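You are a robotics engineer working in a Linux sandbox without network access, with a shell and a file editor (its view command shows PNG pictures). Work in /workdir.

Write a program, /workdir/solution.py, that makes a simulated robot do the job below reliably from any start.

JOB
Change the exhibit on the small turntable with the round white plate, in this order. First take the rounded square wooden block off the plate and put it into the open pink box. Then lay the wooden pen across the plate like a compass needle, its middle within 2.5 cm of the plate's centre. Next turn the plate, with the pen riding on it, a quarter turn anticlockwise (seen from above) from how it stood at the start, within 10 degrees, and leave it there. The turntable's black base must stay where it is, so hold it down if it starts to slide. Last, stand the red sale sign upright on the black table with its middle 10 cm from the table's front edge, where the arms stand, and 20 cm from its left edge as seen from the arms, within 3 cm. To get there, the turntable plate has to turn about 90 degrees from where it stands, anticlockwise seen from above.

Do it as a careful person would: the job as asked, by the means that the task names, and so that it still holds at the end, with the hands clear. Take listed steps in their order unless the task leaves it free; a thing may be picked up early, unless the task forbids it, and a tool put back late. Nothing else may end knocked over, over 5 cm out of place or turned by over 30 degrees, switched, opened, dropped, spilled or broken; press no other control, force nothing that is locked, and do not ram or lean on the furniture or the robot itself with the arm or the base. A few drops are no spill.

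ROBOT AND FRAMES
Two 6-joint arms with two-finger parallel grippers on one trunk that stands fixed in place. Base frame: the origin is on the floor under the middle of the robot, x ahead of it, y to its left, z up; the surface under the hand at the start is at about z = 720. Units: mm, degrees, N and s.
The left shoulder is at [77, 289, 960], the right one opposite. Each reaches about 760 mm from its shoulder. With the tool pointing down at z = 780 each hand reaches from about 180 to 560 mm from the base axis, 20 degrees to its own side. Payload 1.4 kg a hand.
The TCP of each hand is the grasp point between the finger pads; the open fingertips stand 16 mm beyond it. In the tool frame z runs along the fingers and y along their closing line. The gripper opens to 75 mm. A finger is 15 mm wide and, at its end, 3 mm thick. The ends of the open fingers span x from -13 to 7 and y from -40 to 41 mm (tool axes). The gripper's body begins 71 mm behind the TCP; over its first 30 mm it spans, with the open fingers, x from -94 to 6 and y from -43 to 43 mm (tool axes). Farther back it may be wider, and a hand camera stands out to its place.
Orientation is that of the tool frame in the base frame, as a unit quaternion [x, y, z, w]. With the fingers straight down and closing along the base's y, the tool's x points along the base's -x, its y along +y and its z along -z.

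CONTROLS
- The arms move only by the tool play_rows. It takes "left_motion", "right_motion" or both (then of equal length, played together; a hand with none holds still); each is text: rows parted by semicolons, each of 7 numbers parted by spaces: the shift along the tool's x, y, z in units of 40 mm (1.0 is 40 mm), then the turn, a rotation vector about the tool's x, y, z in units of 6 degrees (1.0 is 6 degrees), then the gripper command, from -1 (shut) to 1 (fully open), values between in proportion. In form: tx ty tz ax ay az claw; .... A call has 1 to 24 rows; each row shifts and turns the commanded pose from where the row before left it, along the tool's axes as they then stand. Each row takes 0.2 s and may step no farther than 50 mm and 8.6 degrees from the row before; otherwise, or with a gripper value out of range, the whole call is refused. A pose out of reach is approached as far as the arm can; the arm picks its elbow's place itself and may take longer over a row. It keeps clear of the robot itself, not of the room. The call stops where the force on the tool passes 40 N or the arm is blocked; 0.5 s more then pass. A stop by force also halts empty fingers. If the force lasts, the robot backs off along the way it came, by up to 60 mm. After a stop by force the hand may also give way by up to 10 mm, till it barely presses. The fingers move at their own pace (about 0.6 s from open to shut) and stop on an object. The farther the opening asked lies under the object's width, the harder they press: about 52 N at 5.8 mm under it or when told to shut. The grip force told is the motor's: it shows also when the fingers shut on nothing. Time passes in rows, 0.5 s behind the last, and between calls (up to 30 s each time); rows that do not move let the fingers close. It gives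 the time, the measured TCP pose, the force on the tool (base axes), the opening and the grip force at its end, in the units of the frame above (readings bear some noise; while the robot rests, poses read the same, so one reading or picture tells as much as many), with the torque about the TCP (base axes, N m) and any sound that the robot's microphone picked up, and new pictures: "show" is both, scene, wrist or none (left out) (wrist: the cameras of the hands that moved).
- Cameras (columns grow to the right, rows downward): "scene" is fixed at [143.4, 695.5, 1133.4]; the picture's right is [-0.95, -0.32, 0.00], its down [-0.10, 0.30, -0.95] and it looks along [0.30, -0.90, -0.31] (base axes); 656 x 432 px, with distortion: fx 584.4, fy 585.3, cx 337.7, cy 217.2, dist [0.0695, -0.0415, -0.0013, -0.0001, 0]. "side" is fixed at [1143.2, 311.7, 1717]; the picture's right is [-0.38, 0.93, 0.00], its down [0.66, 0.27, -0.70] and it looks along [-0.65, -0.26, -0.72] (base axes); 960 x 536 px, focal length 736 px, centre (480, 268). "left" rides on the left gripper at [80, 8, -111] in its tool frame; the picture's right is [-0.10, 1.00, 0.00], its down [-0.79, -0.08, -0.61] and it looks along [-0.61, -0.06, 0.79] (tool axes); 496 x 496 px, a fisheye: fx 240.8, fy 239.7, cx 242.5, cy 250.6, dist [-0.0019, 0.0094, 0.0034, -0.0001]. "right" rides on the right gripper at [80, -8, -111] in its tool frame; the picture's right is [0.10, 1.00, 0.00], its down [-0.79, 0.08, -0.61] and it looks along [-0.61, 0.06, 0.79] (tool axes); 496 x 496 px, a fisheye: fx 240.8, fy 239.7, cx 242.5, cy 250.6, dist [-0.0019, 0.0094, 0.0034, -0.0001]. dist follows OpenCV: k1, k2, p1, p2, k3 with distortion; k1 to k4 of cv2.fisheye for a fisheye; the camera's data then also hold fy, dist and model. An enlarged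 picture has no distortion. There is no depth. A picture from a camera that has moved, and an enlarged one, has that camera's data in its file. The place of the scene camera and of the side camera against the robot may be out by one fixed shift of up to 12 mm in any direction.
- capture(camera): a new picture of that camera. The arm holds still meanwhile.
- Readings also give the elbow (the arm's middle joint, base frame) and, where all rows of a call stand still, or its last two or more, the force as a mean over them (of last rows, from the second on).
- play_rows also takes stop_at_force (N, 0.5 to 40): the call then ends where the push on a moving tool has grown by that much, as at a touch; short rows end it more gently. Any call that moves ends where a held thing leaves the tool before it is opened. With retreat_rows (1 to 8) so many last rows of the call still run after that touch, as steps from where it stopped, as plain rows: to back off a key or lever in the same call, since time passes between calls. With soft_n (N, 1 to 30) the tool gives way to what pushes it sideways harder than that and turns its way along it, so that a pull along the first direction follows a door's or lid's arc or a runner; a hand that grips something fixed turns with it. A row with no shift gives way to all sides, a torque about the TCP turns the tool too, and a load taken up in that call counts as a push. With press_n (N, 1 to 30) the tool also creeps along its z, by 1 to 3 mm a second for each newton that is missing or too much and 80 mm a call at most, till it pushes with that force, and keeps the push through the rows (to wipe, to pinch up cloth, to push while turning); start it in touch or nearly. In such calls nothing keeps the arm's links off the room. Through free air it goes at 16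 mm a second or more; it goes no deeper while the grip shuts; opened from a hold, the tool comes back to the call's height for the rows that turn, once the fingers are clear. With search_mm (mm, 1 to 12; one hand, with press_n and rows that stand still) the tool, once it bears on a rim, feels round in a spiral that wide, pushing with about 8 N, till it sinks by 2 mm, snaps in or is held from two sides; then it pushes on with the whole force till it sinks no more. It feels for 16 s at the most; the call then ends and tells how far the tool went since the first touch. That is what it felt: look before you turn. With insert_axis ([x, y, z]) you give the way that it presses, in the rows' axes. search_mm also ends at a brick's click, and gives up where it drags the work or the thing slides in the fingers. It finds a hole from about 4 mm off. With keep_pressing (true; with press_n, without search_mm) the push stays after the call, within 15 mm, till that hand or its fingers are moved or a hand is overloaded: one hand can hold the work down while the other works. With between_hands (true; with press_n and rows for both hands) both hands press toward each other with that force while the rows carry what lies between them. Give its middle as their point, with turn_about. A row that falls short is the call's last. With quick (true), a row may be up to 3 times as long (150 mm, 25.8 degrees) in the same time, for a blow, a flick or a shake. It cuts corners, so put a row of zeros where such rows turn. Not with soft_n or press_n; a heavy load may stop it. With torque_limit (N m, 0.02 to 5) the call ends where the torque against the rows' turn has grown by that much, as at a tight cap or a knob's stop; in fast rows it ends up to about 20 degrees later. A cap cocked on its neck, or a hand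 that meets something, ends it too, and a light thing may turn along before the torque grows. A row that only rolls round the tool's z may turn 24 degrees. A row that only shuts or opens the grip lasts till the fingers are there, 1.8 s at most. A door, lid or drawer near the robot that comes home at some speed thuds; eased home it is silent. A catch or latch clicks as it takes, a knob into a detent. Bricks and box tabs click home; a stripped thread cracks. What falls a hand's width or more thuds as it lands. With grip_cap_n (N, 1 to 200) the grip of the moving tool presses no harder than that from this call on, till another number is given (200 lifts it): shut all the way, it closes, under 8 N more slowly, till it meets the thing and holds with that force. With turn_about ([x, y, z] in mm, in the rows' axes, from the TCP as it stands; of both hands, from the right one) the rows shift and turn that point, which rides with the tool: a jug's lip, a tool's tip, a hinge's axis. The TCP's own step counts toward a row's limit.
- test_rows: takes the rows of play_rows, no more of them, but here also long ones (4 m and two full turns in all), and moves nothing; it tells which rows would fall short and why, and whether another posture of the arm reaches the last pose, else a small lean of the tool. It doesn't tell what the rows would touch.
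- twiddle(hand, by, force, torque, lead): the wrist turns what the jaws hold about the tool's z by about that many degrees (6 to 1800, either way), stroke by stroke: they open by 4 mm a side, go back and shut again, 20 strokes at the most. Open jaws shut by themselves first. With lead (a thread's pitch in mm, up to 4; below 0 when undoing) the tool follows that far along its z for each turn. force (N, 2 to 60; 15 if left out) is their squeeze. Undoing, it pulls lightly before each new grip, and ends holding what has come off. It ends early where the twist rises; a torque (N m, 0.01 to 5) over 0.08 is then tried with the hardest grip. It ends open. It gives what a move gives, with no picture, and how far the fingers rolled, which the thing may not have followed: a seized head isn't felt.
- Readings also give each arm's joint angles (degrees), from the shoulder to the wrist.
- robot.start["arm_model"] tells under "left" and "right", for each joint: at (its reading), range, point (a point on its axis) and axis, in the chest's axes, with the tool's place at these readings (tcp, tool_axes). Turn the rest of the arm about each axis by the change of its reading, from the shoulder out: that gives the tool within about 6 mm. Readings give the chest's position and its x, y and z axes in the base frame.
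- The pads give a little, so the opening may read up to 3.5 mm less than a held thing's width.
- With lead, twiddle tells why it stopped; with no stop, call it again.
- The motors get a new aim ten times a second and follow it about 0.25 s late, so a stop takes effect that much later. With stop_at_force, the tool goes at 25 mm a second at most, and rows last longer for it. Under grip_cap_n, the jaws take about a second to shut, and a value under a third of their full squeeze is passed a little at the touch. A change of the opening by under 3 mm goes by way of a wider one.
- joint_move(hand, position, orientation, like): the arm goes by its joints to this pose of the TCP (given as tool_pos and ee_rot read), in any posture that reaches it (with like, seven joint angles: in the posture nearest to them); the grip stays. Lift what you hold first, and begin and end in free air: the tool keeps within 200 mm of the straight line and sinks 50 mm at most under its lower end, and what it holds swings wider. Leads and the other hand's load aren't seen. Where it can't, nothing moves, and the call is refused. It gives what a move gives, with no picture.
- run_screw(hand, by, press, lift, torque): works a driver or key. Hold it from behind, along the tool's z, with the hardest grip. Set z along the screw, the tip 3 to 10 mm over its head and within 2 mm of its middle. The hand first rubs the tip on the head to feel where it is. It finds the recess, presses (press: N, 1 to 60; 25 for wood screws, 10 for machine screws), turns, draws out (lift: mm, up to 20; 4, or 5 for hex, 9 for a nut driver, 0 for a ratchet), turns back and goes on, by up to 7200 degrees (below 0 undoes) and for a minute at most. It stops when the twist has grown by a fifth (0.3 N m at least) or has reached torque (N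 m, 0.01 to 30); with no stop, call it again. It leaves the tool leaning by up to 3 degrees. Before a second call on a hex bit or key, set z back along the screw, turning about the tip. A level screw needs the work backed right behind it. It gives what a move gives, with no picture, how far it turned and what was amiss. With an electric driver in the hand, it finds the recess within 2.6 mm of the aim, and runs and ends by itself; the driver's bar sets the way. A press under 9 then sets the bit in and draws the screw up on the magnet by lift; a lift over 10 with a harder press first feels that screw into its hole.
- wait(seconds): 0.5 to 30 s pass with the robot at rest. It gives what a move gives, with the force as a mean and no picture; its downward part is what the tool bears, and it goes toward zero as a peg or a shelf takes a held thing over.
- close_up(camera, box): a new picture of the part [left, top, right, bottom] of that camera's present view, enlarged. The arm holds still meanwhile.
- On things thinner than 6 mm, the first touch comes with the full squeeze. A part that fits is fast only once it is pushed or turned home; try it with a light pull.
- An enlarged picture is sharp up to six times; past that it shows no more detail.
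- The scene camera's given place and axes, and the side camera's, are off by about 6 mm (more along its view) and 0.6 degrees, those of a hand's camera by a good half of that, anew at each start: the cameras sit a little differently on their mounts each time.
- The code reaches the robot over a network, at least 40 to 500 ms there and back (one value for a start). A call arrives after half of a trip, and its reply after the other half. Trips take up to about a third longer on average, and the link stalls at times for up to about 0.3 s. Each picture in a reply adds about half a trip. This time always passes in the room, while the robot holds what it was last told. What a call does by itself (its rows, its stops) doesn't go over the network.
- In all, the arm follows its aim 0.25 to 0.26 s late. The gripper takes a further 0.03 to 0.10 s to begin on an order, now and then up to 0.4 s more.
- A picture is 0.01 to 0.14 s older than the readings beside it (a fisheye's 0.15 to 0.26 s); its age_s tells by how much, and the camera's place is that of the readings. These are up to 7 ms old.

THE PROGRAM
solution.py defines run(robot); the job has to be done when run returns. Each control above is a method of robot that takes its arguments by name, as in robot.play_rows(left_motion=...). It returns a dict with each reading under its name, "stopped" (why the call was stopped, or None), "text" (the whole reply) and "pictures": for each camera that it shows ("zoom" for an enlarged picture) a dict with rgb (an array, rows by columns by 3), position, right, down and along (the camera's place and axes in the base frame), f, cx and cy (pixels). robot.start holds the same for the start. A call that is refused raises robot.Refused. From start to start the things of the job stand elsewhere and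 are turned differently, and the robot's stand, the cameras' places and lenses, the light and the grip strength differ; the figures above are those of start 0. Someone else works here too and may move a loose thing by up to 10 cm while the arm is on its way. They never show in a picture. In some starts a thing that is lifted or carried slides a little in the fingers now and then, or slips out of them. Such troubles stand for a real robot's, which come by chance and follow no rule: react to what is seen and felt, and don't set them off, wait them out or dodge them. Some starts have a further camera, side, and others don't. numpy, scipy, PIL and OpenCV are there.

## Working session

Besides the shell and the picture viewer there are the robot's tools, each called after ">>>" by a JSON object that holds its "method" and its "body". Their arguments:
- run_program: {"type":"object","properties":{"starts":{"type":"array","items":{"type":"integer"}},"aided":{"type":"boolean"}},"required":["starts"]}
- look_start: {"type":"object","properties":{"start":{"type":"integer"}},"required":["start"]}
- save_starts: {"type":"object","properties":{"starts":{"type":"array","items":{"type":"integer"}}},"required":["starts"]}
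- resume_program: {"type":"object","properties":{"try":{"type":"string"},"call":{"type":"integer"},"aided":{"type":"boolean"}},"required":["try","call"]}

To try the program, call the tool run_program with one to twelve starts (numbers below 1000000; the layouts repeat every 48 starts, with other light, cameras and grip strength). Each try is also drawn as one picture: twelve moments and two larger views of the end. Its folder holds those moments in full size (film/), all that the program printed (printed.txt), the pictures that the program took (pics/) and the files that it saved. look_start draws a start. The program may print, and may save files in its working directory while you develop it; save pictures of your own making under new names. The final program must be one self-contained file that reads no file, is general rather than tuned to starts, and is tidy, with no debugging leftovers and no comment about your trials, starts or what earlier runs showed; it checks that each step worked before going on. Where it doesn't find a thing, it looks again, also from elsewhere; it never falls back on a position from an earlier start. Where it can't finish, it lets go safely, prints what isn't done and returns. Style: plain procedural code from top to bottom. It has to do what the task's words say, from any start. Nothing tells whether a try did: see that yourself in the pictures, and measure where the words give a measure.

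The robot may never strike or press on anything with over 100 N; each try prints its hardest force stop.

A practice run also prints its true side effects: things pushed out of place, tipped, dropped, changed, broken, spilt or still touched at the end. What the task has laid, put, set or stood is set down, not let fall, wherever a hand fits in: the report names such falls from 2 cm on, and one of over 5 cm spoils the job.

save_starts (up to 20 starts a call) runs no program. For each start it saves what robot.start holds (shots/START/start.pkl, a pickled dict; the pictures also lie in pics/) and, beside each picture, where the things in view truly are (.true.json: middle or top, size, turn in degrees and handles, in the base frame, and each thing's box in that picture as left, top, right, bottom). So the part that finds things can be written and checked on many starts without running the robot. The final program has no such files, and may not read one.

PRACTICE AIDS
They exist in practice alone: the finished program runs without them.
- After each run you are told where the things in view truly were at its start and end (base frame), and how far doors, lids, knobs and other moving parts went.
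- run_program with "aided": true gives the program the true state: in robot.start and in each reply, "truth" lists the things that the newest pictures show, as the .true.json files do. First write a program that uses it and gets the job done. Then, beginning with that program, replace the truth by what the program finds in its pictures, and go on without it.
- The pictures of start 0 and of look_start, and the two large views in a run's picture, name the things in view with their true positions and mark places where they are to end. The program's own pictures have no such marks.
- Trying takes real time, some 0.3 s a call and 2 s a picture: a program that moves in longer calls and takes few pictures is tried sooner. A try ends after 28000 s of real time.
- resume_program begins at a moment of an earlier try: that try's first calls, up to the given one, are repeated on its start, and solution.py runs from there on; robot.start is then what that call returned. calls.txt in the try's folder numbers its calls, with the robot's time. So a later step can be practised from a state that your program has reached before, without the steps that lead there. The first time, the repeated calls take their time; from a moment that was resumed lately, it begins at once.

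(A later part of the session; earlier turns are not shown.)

```bash
cd /workdir && ls && cat dev/tr.sh && wc -l src/*.py && dev/tr.sh 014_start20 'stand_the_sign' 'setback' | head -80
```

```text
dev
pics
runs
shots
solution.py
src
start0
#!/bin/sh
# dev/tr.sh RUN FROM_PATTERN TO_PATTERN
f=$(ls -d /workdir/runs/*$1 | tail -1)/trace.txt
awk -v a="$2" -v b="$3" '$0~a{f=1} f&&b!=""&&$0~b{exit} f' $f | sed -E 's/box_the_block>|lay_the_pen>|stand_the_sign>|turn_the_plate>|transfer>|>move//g; s/TRUE \[[^]]*\] yaw None tilt None/T/; s/ +/ /g; s/\.0([],])/\1/g; s/ yaw -?0 tilt 0 T / T /' | awk '/LOOK/{printf "%s%s L", (n++?"\n":""), $1; k=1; next} /^ (plate|block|pen|sign|box|table|held|level)/{printf ";%s", $0; next} {printf "\n%s", $0}' | grep -v '^$' | cut -c1-330; echo
  200 src/a_head.py
  241 src/b_see.py
  208 src/c_arm.py
  452 src/d_job.py
 1101 total
89 L; plate q0.97 at [ 482.1 -107.5 762. ] T 87.7; sign q0.75 at [600.9 101.7 720. ] yaw 89 tilt 0 TRUE [592, 112, 805] yaw -90.0 tilt 0 ; level [-7.9 1.9 1.2]
91-91 l pick_up>advance 8 [519 45 914] y-45 p32 err [-0.1 -0.2 1.1] 0.1 gap 75.1 F [10 -6 1]
92 L; plate q0.74 at [ 483.7 -100.8 762. ] T 87.7; sign q0.96 at [602.5 106.1 720. ] yaw 89 tilt 0 TRUE [592, 112, 805] yaw -90.0 tilt 0 ; level [-6.7 1.5 1.4]
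93-94 l pick_up>advance 7 [582 154 947] y-46 p35 err [ 0.4 -0.4 -0.5] 0.4 gap 75.1 F [-8 1 -2]
95 L; plate q0.89 at [482.1 -96.5 762. ] T 87.7; sign q0.47 NOT FOUND TRUE [592, 112, 805] yaw -90.0 tilt 0 ; level [-5.5 0.9 1.7]
96 L; plate q0.88 at [482.2 -96.7 762. ] T 87.7; sign q0.49 NOT FOUND TRUE [592, 112, 805] yaw -90.0 tilt 0 ; level [-5.2 0.9 1.6]
97-97 l pick_up>locate>travel 1 [335 220 980] y0 p3 err [-0.5 0. -0.1] 0.4 gap 75.1 F [ 3 -1 1]
98 L; plate q0.97 at [476.1 -94.2 762. ] T 87.7; sign q0.43 NOT FOUND TRUE [592, 112, 805] yaw -90.0 tilt 0 ; level [-2.5 1. 1.3]
99-99 l pick_up>locate>travel 1 [380 150 990] y0 p50 err [-0.8 0.7 2. ] 0.3 gap 75.1 F [1 0 1]
100 L; plate q0.99 at [480.6 -98.4 762. ] T 87.7; sign q0.98 at [602.8 107.8 720. ] yaw 88 tilt 0 TRUE [592, 112, 805] yaw -90.0 tilt 0 ; level [-3.9 1.5 1.3]
101-102 l pick_up>advance 7 [509 154 963] y-30 p40 err [-0.1 -0.2 0.5] 0.2 gap 75.1 F [-5 0 -4]
103 L; plate q0.92 at [481.7 -96.1 762. ] T 87.7; sign q0.96 at [603. 107.6 720. ] yaw 89 tilt 0 TRUE [592, 112, 805] yaw -90.0 tilt 0 ; level [-3.8 1. 1.5]
104-104 l pick_up>advance 4 [582 155 947] y-46 p35 err [-0.9 0.4 1.3] 0.2 gap 75.1 F [-12 2 -4]
105 L; plate q0.88 at [484.1 -95.7 762. ] T 87.7; sign q0.55 NOT FOUND TRUE [592, 112, 805] yaw -90.0 tilt 0 ; level [-3.9 1. 1.6]
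106 L; plate q0.88 at [483.9 -94.3 762. ] T 87.7; sign q0.53 NOT FOUND TRUE [592, 112, 805] yaw -90.0 tilt 0 ; level [-4.7 1. 1.5]
107-107 l pick_up>locate>travel 1 [335 220 980] y0 p3 err [ 1.3 1.7 -0.9] 0.3 gap 75.1 F [ 4 -1 2]
108 L; plate q0.97 at [476.3 -94.1 762. ] T 87.7; sign q0.33 NOT FOUND TRUE [592, 112, 805] yaw -90.0 tilt 0 ; level [-2.2 0.9 1.3]
109-109 l pick_up>locate>travel 1 [380 150 990] y0 p50 err [-1.3 -1. 1.8] 0.1 gap 75.1 F [2 0 1]
110 L; plate q0.99 at [479.8 -98.9 762. ] T 87.7; sign q0.98 at [602.8 107.4 720. ] yaw 87 tilt 0 TRUE [592, 112, 805] yaw -90.0 tilt 0 ; level [-3.5 1.5 1.4]
111-111 l pick_up>advance 7 [509 153 963] y-31 p40 err [ 0.3 0.7 -1.2] 0.5 gap 75.1 F [-6 1 -2]
112 L; plate q0.93 at [481.8 -96.4 762. ] T 87.7; sign q0.96 at [602.8 107.3 720. ] yaw 89 tilt 0 TRUE [592, 112, 805] yaw -90.0 tilt 0 ; level [-3.6 1. 1.6]
113-113 l pick_up>advance 4 [582 155 947] y-46 p35 err [ 1.1 -1.4 0.8] 0.6 gap 75.1 F [-12 2 -3]
114 L; plate q0.88 at [484. -94.8 762. ] T 87.7; sign q0.54 NOT FOUND TRUE [592, 112, 805] yaw -90.0 tilt 0 ; level [-4.6 1. 1.4]
115 L; plate q0.88 at [483.8 -95. 762. ] T 87.7; sign q0.56 NOT FOUND TRUE [592, 112, 805] yaw -90.0 tilt 0 ; level [-4.7 1. 1.7]
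116-116 l pick_up>locate>travel 1 [335 220 980] y0 p3 err [-1.8 1.8 -0.4] 0.4 gap 75.1 F [3 0 1]
117 L; plate q0.98 at [477. -93.8 762. ] T 87.7; sign q0.37 NOT FOUND TRUE [592, 112, 805] yaw -90.0 tilt 0 ; level [-2.3 1. 1.3]
118-118 l pick_up>locate>travel 1 [380 150 990] y0 p50 err [ 0.4 -0.7 0.7] 0.2 gap 75.1 F [ 3 -1 2]
119 L; plate q0.99 at [480.5 -98.8 762. ] T 87.7; sign q0.98 at [602.8 107.5 720. ] yaw 87 tilt 0 TRUE [592, 112, 805] yaw -90.0 tilt 0 ; level [-3.8 1.4 1.4]
120-120 l pick_up>advance 7 [509 153 963] y-30 p40 err [ 1.7 -0.3 -0.9] 0.1 gap 75.1 F [-5 1 -1]
121 L; plate q0.92 at [481.9 -96.4 762. ] T 87.7; sign q0.96 at [602.9 107.3 720. ] yaw 89 tilt 0 TRUE [592, 112, 805] yaw -90.0 tilt 0 ; level [-3.6 1. 1.6]
122-122 l pick_up>advance 4 [582 155 947] y-46 p35 err [-0.6 1.7 -0.1] 0.3 gap 75.1 F [-7 1 -2]
123 L; plate q0.88 at [483.8 -94.6 762. ] T 87.7; sign q0.53 NOT FOUND TRUE [592, 112, 805] yaw -90.0 tilt 0 ; level [-4.8 1. 1.5]
124 L; plate q0.88 at [483.5 -94.8 762. ] T 87.7; sign q0.54 NOT FOUND TRUE [592, 112, 805] yaw -90.0 tilt 0 ; level [-5. 0.9 1.6]
125-125 l pick_up>locate>travel 1 [335 220 980] y0 p3 err [ 0.7 -1.5 -0.4] 0.5 gap 75.1 F [ 4 -2 0]
126 L; plate q0.97 at [476.8 -93.8 762. ] T 87.7; sign q0.41 NOT FOUND TRUE [592, 112, 805] yaw -90.0 tilt 0 ; level [-2.6 0.9 1.2]
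127-127 l pick_up>locate>travel 1 [380 150 990] y0 p50 err [-0.2 0.9 2.1] 0.2 gap 75.1 F [ 3 -1 2]
128 L; plate q0.99 at [479.9 -98.5 762. ] T 87.7; sign q0.98 at [602.7 107.6 720. ] yaw 88 tilt 0 TRUE [592, 112, 805] yaw -90.0 tilt 0 ; level [-3.9 1.5 1.3]
129-129 l pick_up>advance 7 [509 154 963] y-30 p40 err [-0.8 -0.1 0.3] 0.3 gap 75.1 F [-4 1 -1]
130 L; plate q0.92 at [482.1 -96.3 762. ] T 87.7; sign q0.96 at [603.2 107.3 720. ] yaw 89 tilt 0 TRUE [592, 112, 805] yaw -90.0 tilt 0 ; level [-3.6 1. 1.6]
131-131 l pick_up>advance 4 [582 155 947] y-46 p35 err [ 1.6 -0.1 0.2] 0.2 gap 75.1 F [ 0 -1 0]
132 L; plate q0.88 at [482.9 -94.5 762. ] T 87.7; sign q0.57 NOT FOUND TRUE [592, 112, 805] yaw -90.0 tilt 0 ; level [-4.4 1.1 1.8]
133 L; plate q0.88 at [484.3 -94.6 762. ] T 87.7; sign q0.53 NOT FOUND TRUE [592, 112, 805] yaw -90.0 tilt 0 ; level [-4.9 1. 1.6]
134-134 l pick_up>locate>travel 1 [335 220 980] y0 p3 err [-1.2 -0.7 0.1] 0.5 gap 75.1 F [ 4 -1 0]
135 L; plate q0.97 at [476.4 -94. 762. ] T 87.7; sign q0.33 NOT FOUND TRUE [592, 112, 805] yaw -90.0 tilt 0 ; level [-2.4 1. 1.2]
136-136 l pick_up>locate>travel 1 [380 150 990] y0 p50 err [0.7 0.3 1.7] 0.3 gap 75.1 F [3 0 0]
137 L; plate q0.99 at [480. -98.8 762. ] T 87.7; sign q0.98 at [602.7 107.4 720. ] yaw 87 tilt 0 TRUE [592, 112, 805] yaw -90.0 tilt 0 ; level [-3.7 1.5 1.3]
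138-138 l pick_up>advance 7 [509 153 963] y-30 p40 err [ 1.4 -0.5 -0.9] 0.3 gap 75.1 F [-6 0 -2]
139 L; plate q0.92 at [481.6 -96. 762. ] T 87.7; sign q0.95 at [602.7 107.5 720. ] yaw 89 tilt 0 TRUE [592, 112, 805] yaw -90.0 tilt 0 ; level [-3.6 1. 1.6]
140-140 l pick_up>advance 4 [581 155 947] y-46 p35 err [-0.2 0.4 -0.5] 0.1 gap 75.1 F [-11 0 -3]
141 L; plate q0.89 at [483.8 -95.1 762. ] T 87.7; sign q0.57 NOT FOUND TRUE [592, 112, 805] yaw -90.0 tilt 0 ; level [-4. 1.1 1.7]
142 L; plate q0.89 at [483.6 -95. 762. ] T 87.7; sign q0.54 NOT FOUND TRUE [592, 112, 805] yaw -90.0 tilt 0 ; level [-4.5 1. 1.7]
143-143 l pick_up>locate>travel 1 [335 220 980] y0 p3 err [-2.8 2.1 -0.8] 0.2 gap 75.1 F [ 6 -2 2]
144 L; plate q0.97 at [475.6 -93.9 762. ] T 87.7; sign q0.33 NOT FOUND TRUE [592, 112, 805] yaw -90.0 tilt 0 ; level [-1.8 1.1 1.3]
145-145 l pick_up>locate>travel 1 [380 150 990] y0 p50 err [ 1.5 -1. 3.1] 0.3 gap 75.1 F [ 4 -2 1]
146 L; plate q0.99 at [480.8 -98.1 762. ] T 87.7; sign q0.98 at [602.5 107.9 720. ] yaw 88 tilt 0 TRUE [592, 112, 805] yaw -90.0 tilt 0 ; level [-4.1 1.5 1.4]
```

```bash
cd /workdir && cat src/a_head.py src/b_see.py
```

```text
"""Change the exhibit on the turntable.

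The block goes into the box, the pen onto the plate, the plate is turned a quarter turn and the sign is stood at its
place.  Everything is found with the hand cameras: the known outline of a thing is fitted to the picture, and the same
fit tells how far the hand truly leans and sags, which its readings don't.  Units are mm and degrees; a pose is a
4 x 4 matrix.
"""
from contextlib import suppress
from itertools import product
from types import SimpleNamespace

import cv2
import numpy as np
from scipy.ndimage import gaussian_filter, gaussian_filter1d, grey_closing, grey_dilation, map_coordinates
from scipy.spatial import ConvexHull
from scipy.spatial.transform import Rotation

TABLE_Z = 720.0
PLATE_Z = 762.0
PLATE_RADIUS = 95.5
BOX_FLOOR_Z = 724.0
UP = np.array([0.0, 0.0, 1.0])


class Setback(Exception):
    """Something went otherwise than planned."""


# ---------------------------------------------------------------- poses

def frame(place=(0, 0, 0), yaw=0.0, pitch=0.0, roll=0.0):
    pose = np.eye(4)
    pose[:3, :3] = Rotation.from_euler("ZYX", [yaw, pitch, roll], degrees=True).as_matrix()
    pose[:3, 3] = place
    return pose


def twist(step):
    """The pose made of a shift and a rotation vector."""
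    pose = np.eye(4)
    pose[:3, :3] = cv2.Rodrigues(np.radians(np.array(step[3:], float)))[0]
    pose[:3, 3] = step[:3]
    return pose


def untwist(pose):
    return np.r_[pose[:3, 3], Rotation.from_matrix(pose[:3, :3]).as_rotvec(degrees=True)]


def nudged(pose, step):
    """The pose shifted along, and turned in its place about, the base's axes."""
    moved = twist(step) @ pose
    moved[:3, 3] = pose[:3, 3] + step[:3]
    return moved


def shifted(pose, shift):
    return nudged(pose, np.r_[shift, 0, 0, 0])


def levelled(pose, level):
    """The pose with its height, roll and pitch changed."""
    return nudged(pose, np.r_[0, 0, level, 0])


def inverse(pose):
    return np.linalg.inv(pose)


def carried(pose, points):
    return np.asarray(points, float) @ pose[:3, :3].T + pose[:3, 3]


def unit(vectors):
    return vectors / (np.linalg.norm(vectors, axis=-1, keepdims=True) + 1e-9)


def heading(vector):
    return np.degrees(np.arctan2(vector[1], vector[0]))


def toward(angle):
    return np.array([np.cos(np.radians(angle)), np.sin(np.radians(angle)), 0.0])


def wrapped(angle, period=360.0):
    return (angle + period / 2) % period - period / 2


def yaw_of(pose):
    return heading(pose[:3, 0])


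def tilt_of(pose):
    return np.degrees(np.arccos(np.clip(pose[2, 2], -1, 1)))


def apart(one, other):
    """The distance between two poses, seen from above."""
    return np.linalg.norm(one[:2, 3] - other[:2, 3])


def distance_between(one, other):
    """The distance between two poses, where a degree counts as two mm."""
    step = untwist(inverse(one) @ other)
    return np.linalg.norm(np.r_[step[:3], 2 * step[3:]])


# ---------------------------------------------------------------- shapes

def circle(radius, count=48):
    return radius * np.array([toward(a)[:2] for a in np.arange(count) * 360 / count])


def rounded(length, width, radius):
    return np.vstack([circle(radius, 24) + [i * (length / 2 - radius), j * (width / 2 - radius)]
                      for i in (-1, 1) for j in (-1, 1)])


def at_height(points, z):
    return np.c_[points, np.full(len(points), float(z))]


def lattice(xs, ys, zs):
    return np.array([(x, y, z) for x in xs for y in ys for z in zs], float)


def round_bar(sections):
    return np.vstack([np.c_[np.full(16, x), circle(radius, 16) + [0, 10.5]] for x, radius in sections])


def rim(length, width):
    xs, ys = np.linspace(-length / 2, length / 2, 15), np.linspace(-width / 2, width / 2, 9)
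    return np.vstack([lattice(xs, ys[[0, -1]], [0]), lattice(xs[[0, -1]], ys, [0])])[:, :2]


def rest(pose=np.eye(4), grip=None, width=None):
    """A way that a thing can lie: its pose over its footprint, the point in the footprint's frame where the fingers
    take it, and its width there."""
    return SimpleNamespace(pose=pose, grip=grip, width=width)


def rest_of(thing, pose):
    return max(thing.rests, key=lambda one: one.pose[2, :3] @ pose[2, :3])


def footprint(thing, pose):
    return pose @ inverse(rest_of(thing, pose).pose)


# A thing's frame has its origin in the middle of its foot and x along its length.  "parts" are convex and make up the
# outline in the pictures; "inside" and "outside" are points that show its colour and points that don't; "bulk" is what
# the arms keep away from; "turns" are the ways round that look much alike; "enough" is the quality that a fit needs.
PLATE = SimpleNamespace(
    name="plate", colour="pale", yaws=[0], turns=[0], enough=0.72, freedom=(20, 20, 0, 0, 0, 0), rests=[rest()],
    parts=[at_height(circle(PLATE_RADIUS), 0)],
    inside=at_height(np.vstack([circle(84, 24), circle(60, 12)]), 0), outside=at_height(circle(108, 32), 0),
    bulk=np.vstack([at_height(circle(PLATE_RADIUS), 0), at_height(circle(PLATE_RADIUS), -30),
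                    at_height(np.vstack([circle(65, 24), circle(30, 12)]), 0), lattice((-125, -108), (-20, 0, 20), [-14])]))
BOX = SimpleNamespace(
    name="box", colour="pale", yaws=range(0, 180, 10), turns=[0], enough=0.7, freedom=(20, 20, 0, 0, 0, 12),
    rests=[rest()],
    parts=[lattice((-95.2, 95.2), (-55.2, 55.2), [52])],
    inside=lattice((-80, -40, 0, 40, 80), (-41, 0, 41), [52]),
    outside=np.vstack([lattice((-80, -40, 0, 40, 80), (-64, 64), [52]), lattice((-104, 104), (-40, 0, 40), [52])]),
    bulk=np.vstack([at_height(rim(188, 108), z) for z in (26, 52)]))
BLOCK = SimpleNamespace(
    name="block", colour="wood", yaws=range(0, 90, 10), turns=[0, 90], enough=0.65, freedom=(20, 20, 0, 0, 0, 15),
    rests=[rest(grip=(0, 0, 24.5), width=7)],
    parts=[np.vstack([at_height(rounded(62, 62, 17.5), 0), at_height(rounded(62, 62, 17.5), 16),
                      at_height(rounded(58, 58, 15.5), 18)]),
           lattice((-18, 18), (-3.5, 3.5), (18, 39))],
    inside=lattice((-20, 0, 20), (-20, 0, 20), [12]), outside=at_height(circle(50, 16), 12),
    bulk=np.vstack([at_height(circle(35, 16), 0), at_height(circle(35, 16), 18), lattice((-18, 0, 18), [0], [39])]))
PEN = SimpleNamespace(
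    name="pen", colour="wood", yaws=range(0, 180, 10), turns=[0, 180], enough=0.7, freedom=(20, 20, 0, 0, 0, 12),
    rests=[rest(grip=(3, 0, 26), width=7)]
    + [rest(frame((0, 5 * side, 10.5), roll=103 * side) @ frame((0, 0, -10.5)), (-26, 4 * side, 2), 23) for side in (1, -1)],
    parts=[round_bar([(-79, 10.5), (60, 10.5), (86, 3)]), round_bar([(-92, 6), (-79, 6)]),
           lattice((-13, 33), (-3.5, 3.5), (19, 41))],
    inside=lattice(range(-70, 71, 14), (-4, 4), [14]),
    outside=np.vstack([lattice(range(-70, 71, 28), (-30, 30), [14]), lattice((-104, -114, 102, 112), (-4, 4), [14])]),
    bulk=np.vstack([lattice(range(-90, 91, 12), (-9, 9), (0, 19)), lattice((-13, 2, 18, 33), [0], [41])]))
SIGN = SimpleNamespace(
    name="sign", colour="red", yaws=range(0, 180, 10), turns=[0], enough=0.6, freedom=(20, 20, 0, 0, 0, 15),
    rests=[rest(grip=(0, 0, 136), width=6)],
    parts=[lattice((-50, 50), (-3, 3), (95, 170))],
    inside=np.vstack([lattice((-42, -21, 0, 21, 42), [0], (103, 162)), lattice((-44, 44), [0], (122, 142))]),
    outside=np.vstack([lattice((-40, -20, 0, 20, 40), [0], (83, 182)), lattice((-62, 62), [0], (105, 132, 160))]),
    bulk=np.vstack([lattice(np.linspace(-50, 50, 9), [0], np.linspace(95, 170, 6)), lattice([0], [0], range(15, 95, 15)),
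                    lattice((-40, 0, 40), (-30, 0, 30), [0])]))
# The table's frame is its front left corner, with x pointing away from the arms.  Its bulk is the pane on its left edge.
TABLE = SimpleNamespace(
    name="table", colour="table", yaws=range(-9, 10, 3), turns=[0], enough=0.72, freedom=(20, 20, 0, 0, 0, 6),
    rests=[rest()],
    parts=[lattice((0, 190), (-190, 0), [0])],
    inside=np.vstack([lattice([12], range(-15, -190, -15), [0]), lattice(range(15, 190, 15), [-12], [0])]),
    outside=np.vstack([lattice([-12], range(-15, -190, -15), [0]), lattice(range(15, 190, 15), [12], [0])]),
    bulk=lattice(range(250, 620, 30), [-8], range(40, 540, 30)))
THINGS = (PLATE, BOX, BLOCK, PEN, SIGN, TABLE)


# ---------------------------------------------------------------- pictures

def finger_points(gap, side):
    """The corners of a finger in the tool frame."""
    inner = gap / 2
    return np.array([(6, inner, 16), (-8, inner + 3, 16), (6, inner + 25, -55), (6, inner, -55),
                     (-50, inner + 10, -27), (-94, inner, -45), (-94, inner + 15, -58)]) * [1, side, 1]


def woodiness(red, green, blue):
    return np.clip(np.minimum((red - blue) / 2, 1.5 * (green - blue) + 8), 0, np.maximum(3 * (red - green) + 20, 0)) / 25


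def new_view(picture, tool, gap, level, white=(1, 1, 1)):
    """A picture of a hand's camera.  level is the hand's true height, roll and pitch less those that it reads, and
    white the camera's colour cast."""
    camera = np.eye(4)
    camera[:3] = np.array([picture[key] for key in ("right", "down", "along", "position")], float).T
    red, green, blue = np.moveaxis(cv2.GaussianBlur(picture["rgb"].astype(np.float32), (0, 0), 0.7), 2, 0)
    lowest, highest = np.minimum(np.minimum(red, green), blue), np.maximum(np.maximum(red, green), blue)
    colours = {
        "pale": np.maximum(2 * lowest - highest, 0) / 150,
        "wood": woodiness(red / white[0], green, blue / white[2]),
        "red": np.maximum(red - 1.4 * green - 0.2 * blue, 0) / 60,
        "pink": np.minimum(red - green, 3 * (blue - green) + 20) / 30,
        "table": np.clip(0.5 - (green - red - 4) / (green + red + 20) * 12, 0, 1),
        "grey": green / 100,
        "creases": np.hypot(*np.gradient(np.log(green + blue + 40))) * 25,
    }
    view = SimpleNamespace(picture=picture, tool=tool, mount=inverse(tool) @ camera, colours=colours,
                           level=np.array(level, float), doubt=np.diag([5.0, 3.0, 3.0]) ** 2)
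    view.free = np.zeros(red.shape, np.uint8)
    view.free[3:-3, 3:-3] = 1
    if picture.get("model") == "fisheye":
        rows, columns = np.indices(red.shape)
        view.free[np.hypot(columns - picture["cx"], rows - picture["cy"]) > 1.05 * picture["f"]] = 0
    for corners in finger_points(gap, 1), finger_points(gap, -1), lattice((6, -94), (-70, 70), (-58, -100)):
        hide(view, inverse(view.mount), ((corners[:, None] + corners) / 2).reshape(-1, 3))
    return view


def hide(view, seen_as, points):
    """Take the part of the picture that these points span out of account."""
    hull = cv2.convexHull(np.clip(pixels(view, seen_as, points), -5000, 5000).astype(np.int32))
    cv2.fillConvexPoly(view.free, hull, 0)
    cv2.polylines(view.free, [hull], True, 0, int(view.picture["f"] / 16))


def to_camera(view, level=None):
    return inverse(levelled(view.tool, view.level if level is None else level) @ view.mount)


def pixels(view, seen_as, points):
    """Where points lie in the picture; seen_as takes them into the camera's frame."""
    picture = view.picture
    x, y, z = np.moveaxis(carried(seen_as, points), -1, 0)
    if picture.get("model") == "fisheye":
        off_axis = np.hypot(x, y) + 1e-9
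        angle = np.arctan2(off_axis, z)
        scale = angle * np.polyval(np.r_[picture["dist"][::-1], 1], np.minimum(angle, 1.5) ** 2) / off_axis
    else:
        scale = 1 / np.maximum(z, 1e-3)
    return np.stack([picture["f"] * x * scale + picture["cx"],
                     picture.get("fy", picture["f"]) * y * scale + picture["cy"]], axis=-1)


def sampled(image, spots, order=1):
    return map_coordinates(image, [spots[..., 1], spots[..., 0]], order=order, mode="nearest")


def in_sight(view, spots):
    return sampled(view.free, spots, order=0) > 0


def outline(parts, eye):
    """Points round the outline of convex parts as seen from the eye, and the outline's direction at each."""
    along = unit(parts[0].mean(axis=0) - eye)
    side = unit(np.cross(along, (0.31, 0.93, 0.17)))
    axes = np.array([side, np.cross(along, side)]).T

    def flat(points):
        return (1000 * (points - eye) @ axes / np.maximum((points - eye) @ along, 1)[:, None]).astype(np.float32)

    hulls = [part[cv2.convexHull(flat(part), returnPoints=False)[:, 0]] for part in parts]
    points, directions = [], []
    for hull in hulls:
        edges = np.roll(hull, -1, axis=0) - hull
        lengths = np.linalg.norm(edges, axis=1)
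        ends = np.cumsum(lengths)
        marks = np.arange(1.5, ends[-1], max(3.0, ends[-1] / 150))
        edge = np.searchsorted(ends, marks)
        round_it = hull[edge] + edges[edge] * (1 - (ends[edge] - marks) / lengths[edge])[:, None]
        others = [flat(other) for other in hulls if other is not hull]
        bare = [all(cv2.pointPolygonTest(other, (float(u), float(v)), True) < -4 for other in others)
                for u, v in flat(round_it)]
        points.append(round_it[bare])
        directions.append(unit(edges[edge])[bare])
    return np.vstack(points), np.vstack(directions)


def edges_near(view, thing, seen_as, reach):
    """For the outline's points that are in sight: the outward normal in the picture, the nearest place within reach
    where the thing's colour ends, and by how much it drops there."""
    points, directions = outline(thing.parts, inverse(seen_as)[:3, 3])
    spots = pixels(view, seen_as, points)
    tangents = unit(pixels(view, seen_as, points + directions) - spots)
    normals = np.c_[tangents[:, 1], -tangents[:, 0]]
    real = np.ones(len(points), bool) if thing is not TABLE else np.abs(points[:, :2]).min(axis=1) < 0.1
    usable = real & in_sight(view, spots)
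    points, spots, normals = points[usable], spots[usable], normals[usable]
    steps = np.arange(-reach - 3, reach + 3.1, 0.5)
    profiles = sampled(view.colours[thing.colour], spots[:, None] + normals[:, None] * steps[:, None])
    drops = -8 * gaussian_filter1d(profiles, 1.5, axis=1, order=1)
    best = 6 + np.argmax((np.minimum(drops, 0.6 + 0.2 * drops) / (1 + (steps / reach) ** 2))[:, 6:-6], axis=1)
    before, peak, after = (drops[np.arange(len(best)), best + i] for i in (-1, 0, 1))
    offsets = steps[best] + 0.25 * np.clip((before - after) / np.minimum(before - 2 * peak + after, -1e-6), -2, 2)
    return SimpleNamespace(points=points, normals=normals, offsets=offsets, spots=spots + normals * offsets[:, None],
                           drops=peak, share=usable.sum() / max(real.sum(), 1))


def fit(view, thing, pose, freedom, reaches=(14, 10, 7, 5, 3, 3)):
    """Fit a thing's outline to the picture, together with the hand's level.  freedom is how far the thing may be from
    the pose, along and about its length, its side and the upright."""
    prior = np.zeros((9, 9))
    prior[:6, :6] = np.diag(1 / (np.array(freedom, float) + 1e-3) ** 2)
    prior[6:, 6:] = np.linalg.inv(view.doubt)
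    zoom = np.sqrt(view.picture["f"] / 240)

    axes = frame(pose[:3, 3], yaw_of(pose))
    lying = inverse(axes) @ pose

    def seen_as(change):
        return to_camera(view, view.level + change[6:]) @ axes @ twist(change[:6]) @ lying

    change, firmness = np.zeros(9), prior
    for reach in np.round(np.array(reaches) * zoom):
        edges = edges_near(view, thing, seen_as(change), reach)
        clear = edges.drops > 0.2
        if clear.sum() < 8:
            break

        def misses(trial):
            return ((pixels(view, seen_as(trial), edges.points) - edges.spots) * edges.normals).sum(axis=1)[clear]

        miss = misses(change)
        slopes = np.array([misses(change + 0.01 * axis) - miss for axis in np.eye(9)]).T / 0.01
        step = np.zeros(9)
        for tolerance in reach * np.array([1.0, 0.6, 0.4, 0.3]):
            weights = 1 / (1 + ((miss + slopes @ step) / tolerance) ** 2) ** 2 / (2.0 * zoom) ** 2
            firmness = slopes.T @ (slopes * weights[:, None]) + prior
            step = -np.linalg.solve(firmness, slopes.T @ (weights * miss) + prior @ change)
        change = change + step
    edges = edges_near(view, thing, seen_as(change), np.round(4 * zoom))
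    matches = np.clip(edges.drops / 0.3, 0, 1) * np.exp(-(edges.offsets / (2 * zoom)) ** 2)
    quality = matches.sum() / max(len(matches), 20) * min(1, edges.share / (0.9 if thing is TABLE else 0.4)) - 0.005 * change @ prior @ change
    if thing is BOX and len(matches):
        pink = sampled(view.colours["pink"], edges.spots[:, None] + edges.normals[:, None] * np.arange(5)[:, None])
        quality *= min(1, 2 * np.mean(pink.max(axis=1) > 0.5))
    return SimpleNamespace(pose=axes @ twist(change[:6]) @ lying, level=view.level + change[6:], quality=quality,
                           doubt=np.linalg.inv(firmness)[6:, 6:] + np.diag([1.5, 0.3, 0.3]) ** 2, share=edges.share)


def ground(places, thing, spots):
    """The height at which the thing would stand at these spots."""
    heights = np.full(spots.shape[:-1], PLATE_Z if thing is PLATE else TABLE_Z)
    if thing is BLOCK or thing is PEN:
        if "plate" in places:
            heights[np.linalg.norm(spots[..., :2] - places["plate"][:2, 3], axis=-1) < PLATE_RADIUS] = PLATE_Z
        if "box" in places:
            heights[(np.abs(carried(inverse(places["box"]), spots)[..., :2]) < (92, 52)).all(axis=-1)] = BOX_FLOOR_Z
    return heights


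def standing(places, thing, pose):
    """The level footprint under a thing."""
    place = footprint(thing, pose)[:3, 3]
    return frame((*place[:2], ground(places, thing, place)), yaw_of(pose))


def likely_poses(view, places, thing, count=3):
    """The upright poses on a coarse grid where the picture looks most like the thing."""
    image = np.clip(view.colours[thing.colour], 0, 1)
    seen_as = to_camera(view)
    grid = np.stack(np.meshgrid(np.arange(120.0, 880, 7), np.arange(-640.0, 640, 7), [0.0]), axis=-1)[:, :, 0]
    grid[..., 2] = ground(places, thing, grid)
    spots = pixels(view, seen_as, grid + thing.inside.mean(axis=0))
    coloured = (sampled(image, spots) > 0.4) & in_sight(view, spots)
    grid = grid[cv2.dilate(coloured.astype(np.uint8), np.ones((9, 9), np.uint8)) > 0]
    scores = np.zeros((len(grid), len(thing.yaws)))
    for column, yaw in enumerate(thing.yaws):
        for points, sign in (thing.inside, 1), (thing.outside, -1):
            spots = pixels(view, seen_as, grid[:, None] + carried(frame(yaw=yaw), points))
            free = in_sight(view, spots)
            unseen = 0.25 * (~free).sum(axis=1)
            shown = (sampled(image, spots, order=0) * free).sum(axis=1)
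            scores[:, column] += sign * (shown + 0.5 * unseen) / (free.sum(axis=1) + unseen)
    poses = []
    while len(poses) < count and len(grid) and scores.max() > 0.25:
        row, column = np.unravel_index(np.argmax(scores), scores.shape)
        poses.append(frame(grid[row], thing.yaws[column]))
        scores[np.linalg.norm(grid - grid[row], axis=1) < 30] = 0
    return poses


def tab_showing(view, thing, found):
    """How plainly the edges of a thing's grip tab show where this fit puts them, from 0 to 1."""
    seen_as = to_camera(view, found.level) @ found.pose
    spots = pixels(view, seen_as, outline(thing.parts[-1:], inverse(seen_as)[:3, 3])[0])
    creases = cv2.dilate(view.colours["creases"], np.ones((3, 3), np.uint8))
    return np.mean(np.where(in_sight(view, spots), np.minimum(sampled(creases, spots), 1), 0.5))


def spot(view, places, thing):
    """Whether the view shows the thing.  If it does, the thing's place and the hand's level are brought up to date."""
    def fits(poses):
        return [fit(view, thing, pose @ frame(yaw=turn) @ lie.pose, thing.freedom)
                for pose in poses for turn in thing.turns for lie in thing.rests]

    found = fits([standing(places, thing, places[thing.name])] if thing.name in places else [])
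    if not any(one.quality > 0.85 for one in found):
        found += fits(likely_poses(view, places, thing))
    if found and max(one.quality for one in found) < 0.95:
        first = standing(places, thing, max(found, key=lambda one: one.quality).pose)
        found += fits([first @ frame((shift, 0, 0)) for shift in ((-12, 0, 12) if thing is PEN or thing is SIGN else [0])])
    view.quality = max([one.quality for one in found] + [0])
    found = [one for one in found if one.quality > thing.enough]
    if not found:
        return False
    best = max(found, key=lambda one: one.quality + (0.5 * tab_showing(view, thing, one) if len(thing.turns) > 1 else 0))
    places[thing.name], view.level, view.doubt = best.pose, best.level, best.doubt
    return True


def colour_cast(view, places):
    """The colour of the white plate in the picture, against its green."""
    spots = pixels(view, to_camera(view) @ places["plate"], PLATE.inside)
    columns, rows = spots[in_sight(view, spots)].astype(int).T
    colour = np.median(view.picture["rgb"][rows, columns], axis=0)
    return np.clip(colour / colour[1], 0.85, 1.15)
```

```bash
cd /workdir && cat src/c_arm.py
```

```text
# ---------------------------------------------------------------- arms

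SHOULDERS = {"left": (60, 300, 960), "right": (60, -300, 960)}
UPPER_ARM, FOREARM, WRIST = 264.0, 252.2, 74.0
WRIST_TO_TOOL = np.array([44.0, 0.0, 166.4])
JOINT_RANGES = np.array([(-140, 140), (-88, 118), (-12, 161), (-74, 102), (-88, 88), (-118, 118)])
FINGERTIP = np.array([3.0, 0.0, 16.0])
OPEN = 75.0


def pointing(place, yaw, pitch):
    """The hand at a place, heading along yaw, with its fingers raised by pitch from straight down."""
    return frame(place, yaw, 180 - pitch)


def new_arm(name, readings):
    """level and white: see new_view.  lag: how far each joint trails its command.  load and hold: the thing in the fingers and
    its pose in the tool frame."""
    arm = SimpleNamespace(name=name, shoulder=np.array(SHOULDERS[name], float), level=np.array([-4.0, 0.0, 0.0]),
                          white=np.ones(3), lag=np.zeros(6), opening=OPEN, load=None, hold=None)
    note(arm, readings)
    return arm


def note(arm, readings):
    arm.tool = frame(readings[arm.name + "_tool_pos"])
    arm.tool[:3, :3] = Rotation.from_quat(readings[arm.name + "_ee_rot"]).as_matrix()
    arm.gap = readings[arm.name + "_finger_gap"]


def hand_of(arm):
    return levelled(arm.tool, arm.level)


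def joints_for(arm, tool):
    """The joint angles for a pose of the tool, and how much of the arm's reach is to spare there."""
    wrist = carried(tool, -WRIST_TO_TOOL) - arm.shoulder
    turn = heading(wrist)
    fingers = tool[:3, 2] @ frame(yaw=turn)[:3, :3]
    lean, swing = heading(fingers[[2, 0]]) % 360, -np.degrees(np.arcsin(np.clip(fingers[1], -1, 1)))
    roll = yaw_of(inverse(frame(yaw=turn, pitch=lean, roll=swing)) @ tool)
    end = np.array([wrist[2], np.hypot(*wrist[:2]) - 20]) - WRIST * toward(lean)[:2]
    elbow = np.degrees(np.arccos(np.clip((end @ end - UPPER_ARM ** 2 - FOREARM ** 2) / (2 * UPPER_ARM * FOREARM), -1, 1)))
    shoulder = heading(end) - heading(UPPER_ARM * toward(0) + FOREARM * toward(elbow))
    joints = np.array([turn, shoulder, elbow, lean - shoulder - elbow, swing, roll])
    return joints, UPPER_ARM + FOREARM - np.linalg.norm(end)


def links(arm, joints):
    """The frames of the forearm, the wrist and the tool."""
    turn, shoulder, elbow, bend, swing, roll = joints
    upper_arm = frame(arm.shoulder, yaw=turn) @ frame((20, 0, 0), pitch=shoulder)
    forearm = upper_arm @ frame((0, 0, UPPER_ARM), pitch=elbow)
    wrist = forearm @ frame((0, 0, FOREARM), pitch=bend)
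    return forearm, wrist, wrist @ frame((0, 0, WRIST), roll=swing) @ frame(yaw=roll) @ frame(WRIST_TO_TOOL)


def between(start, end, stride, turn=6.0):
    """Evenly spaced poses after the start, on the straight way to the end."""
    step = np.r_[end[:3, 3] - start[:3, 3], untwist(end @ inverse(start))[3:]]
    count = int(max(np.linalg.norm(step[:3]) / stride, np.linalg.norm(step[3:]) / turn)) + 1
    return [nudged(start, step * k / count) for k in range(1, count + 1)]


def play(robot, arm, steps, openings):
    rows = [" ".join(f"{value:.4f}" for value in (*step[:3] / 40, *step[3:] / 6, 2 * opening / OPEN - 1))
            for step, opening in zip(steps, openings)]
    arm.opening = openings[-1]
    for first in range(0, len(rows), 24):
        reply = robot.play_rows(**{arm.name + "_motion": "; ".join(rows[first:first + 24])})
        note(arm, reply)
        if reply["stopped"]:
            arm.lag = np.zeros(6)
            raise Setback(f"the {arm.name} arm was stopped: {reply['stopped']}")


def follow(robot, arm, tools, opening):
    """Lead the tool through poses as it reads them.  Each joint is sent ahead by what friction makes it trail."""
    joints = joints_for(arm, arm.tool)[0]
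    command, steps = links(arm, joints + arm.lag)[2], []
    for tool in tools:
        before, joints = joints, joints_for(arm, tool)[0]
        friction = np.array([0.18, 0.1 + apart(tool, frame(arm.shoulder)) / 850, 0.42, 0.3, 0.3, 0.25])
        arm.lag = np.clip(arm.lag + 4 * (joints - before), -friction, friction)
        for pose in between(command, links(arm, joints + arm.lag)[2], 45, 8):
            steps.append(untwist(inverse(command) @ pose))
            command = pose
    steps.append(np.zeros(6))
    play(robot, arm, steps, np.linspace(arm.opening, opening, len(steps) + 1)[1:])


def move(robot, arm, goals, stride=30.0, corrections=0, opening=None):
    """Take the hand through true poses in straight lines, by strides of so many mm."""
    tools = [arm.tool]
    for goal in goals:
        tools += between(tools[-1], levelled(goal, -arm.level), stride)
    follow(robot, arm, tools[1:], arm.opening if opening is None else opening)
    for _ in range(corrections):
        if np.linalg.norm(arm.tool[:3, 3] - tools[-1][:3, 3]) > 2:
            follow(robot, arm, between(arm.tool, tools[-1], stride), arm.opening)


def grip(robot, arm, opening):
    play(robot, arm, np.zeros((3, 6)), [opening] * 3)


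# ---------------------------------------------------------------- planning

def solid(corners):
    return np.unique(ConvexHull(corners).equations.round(4), axis=0)


FINGERS = {side: solid(finger_points(0, side)) for side in (1, -1)}
GRIPPER = [solid(lattice((6, -94), (-50, 50), (-58, -110))), solid(lattice((-8, -80), (-38, 38), (-110, -200))),
           solid(lattice((66, 108), (-28, 28), (-100, -144)))]
FOREARM_LINK = solid(lattice((-35, 35), (-35, 35), (0, FOREARM)))
WRIST_LINK = solid(lattice((-40, 40), (-42, 42), (-38, WRIST + 35)))
ROBOT_BEAM = lattice((130, 170), range(-420, 421, 15), (820, 850, 880))
IMPOSSIBLE = 100.0


def obstacles(places, without=()):
    return np.vstack([ROBOT_BEAM] + [carried(places[thing.name], thing.bulk) for thing in THINGS
                                     if thing.name in places and thing.name not in without])


def awkwardness(arm, hand, cloud, opening, hold=None):
    """A cost that grows as the arm nears its limits, or as it or its load nears a cloud of points."""
    joints, spare = joints_for(arm, hand)
    margin = np.minimum(joints - JOINT_RANGES[:, 0], JOINT_RANGES[:, 1] - joints).min()
    cost = max(0, 1.15 - spare / 17) ** 2 + max(0, 1.15 - margin / 12) ** 2
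    if cost > 4:
        return IMPOSSIBLE * cost
    forearm, wrist, _ = links(arm, joints)
    parts = [(forearm, FOREARM_LINK, 30), (wrist, WRIST_LINK, 30)] + [(hand, part, 25) for part in GRIPPER]
    parts += [(hand @ frame((0, side * opening / 2, 0)), FINGERS[side], 15) for side in FINGERS]
    if hold is not None:
        parts.append((hand @ hold, solid(arm.load.bulk), 25))
    shortfall = max(1.15 - (carried(inverse(pose), cloud) @ faces[:, :3].T + faces[:, 3]).max(axis=1).min() / room
                    for pose, faces, room in parts)
    return IMPOSSIBLE * (cost + max(0, shortfall) ** 2)


def option(cost, hands, opening, hold=None, **details):
    """A way to do something: what it costs in itself, and the poses that the hand has to take for it."""
    return SimpleNamespace(cost=cost, hands=hands, opening=opening, hold=hold, **details)


def cheapest(arm, options, cloud, limit=IMPOSSIBLE):
    """The best option that is possible, with its awkwardness added to its cost, or None."""
    best = None
    for candidate in sorted(options, key=lambda one: one.cost):
        bound, worst = min(limit, best.cost - candidate.cost if best else np.inf), 0.0
        for hand in candidate.hands:
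            if worst < bound:
                worst = max(worst, awkwardness(arm, hand, cloud, candidate.opening, candidate.hold))
        if worst < bound:
            candidate.cost += worst
            best = candidate
    return best


def needed(plan, purpose):
    if plan is None:
        raise Setback(f"the arm has no clear way to {purpose}")
    return plan


def raised(pose, height):
    """The pose, no lower than this height."""
    return shifted(pose, UP * max(0, height - pose[2, 3]))


def swing(arm, start, goal):
    """Poses on the way that turns all joints evenly."""
    return [links(arm, joints)[2] for joints in np.linspace(joints_for(arm, start)[0], joints_for(arm, goal)[0], 7)]


def along(start, corners):
    return [pose for one, other in zip([start] + corners, corners) for pose in between(one, other, 20, 10)]


def route(places, arm, start, goal):
    """The corners of a clear way for the hand: straight if it can be, else over or round what is in between.  A load
    is kept low where it can be."""
    climb = 0.8 if arm.load else 0.12
    ways = [(0, [goal])]
    for rise in 0, 30, 60, 100, 140, 180:
        ends = [raised(pose, min(start[2, 3], goal[2, 3]) + rise) for pose in (start, goal)]
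        ways += [(1 + climb * rise, ends + [goal]), (10 + climb * rise, swing(arm, *ends) + [goal])]
    straight = between(start, goal, 2, 2)
    ways += [(distance / 10 + 3 * climb * rise, [shifted(straight[len(straight) // 2], distance * toward(angle) + rise * UP), goal])
             for distance in (30, 60, 100, 140) for angle in range(0, 360, 45) for rise in (0, 30, 70)]
    for leeway in 12, 30, 60:
        options = [option(cost, [hand for hand in along(start, corners) if distance_between(hand, start) > leeway],
                          max(arm.gap, arm.opening), arm.hold, corners=corners) for cost, corners in ways]
        way = cheapest(arm, options, obstacles(places), IMPOSSIBLE + leeway - 10)
        if way:
            return way.corners
    raise Setback(f"the {arm.name} arm has no clear way")


def travel(robot, places, arm, goal, corrections=0):
    move(robot, arm, route(places, arm, hand_of(arm), goal), 25 if arm.load else 35, corrections)
    if distance_between(hand_of(arm), goal) > 40:
        raise Setback(f"the {arm.name} arm doesn't get where it is sent")
```

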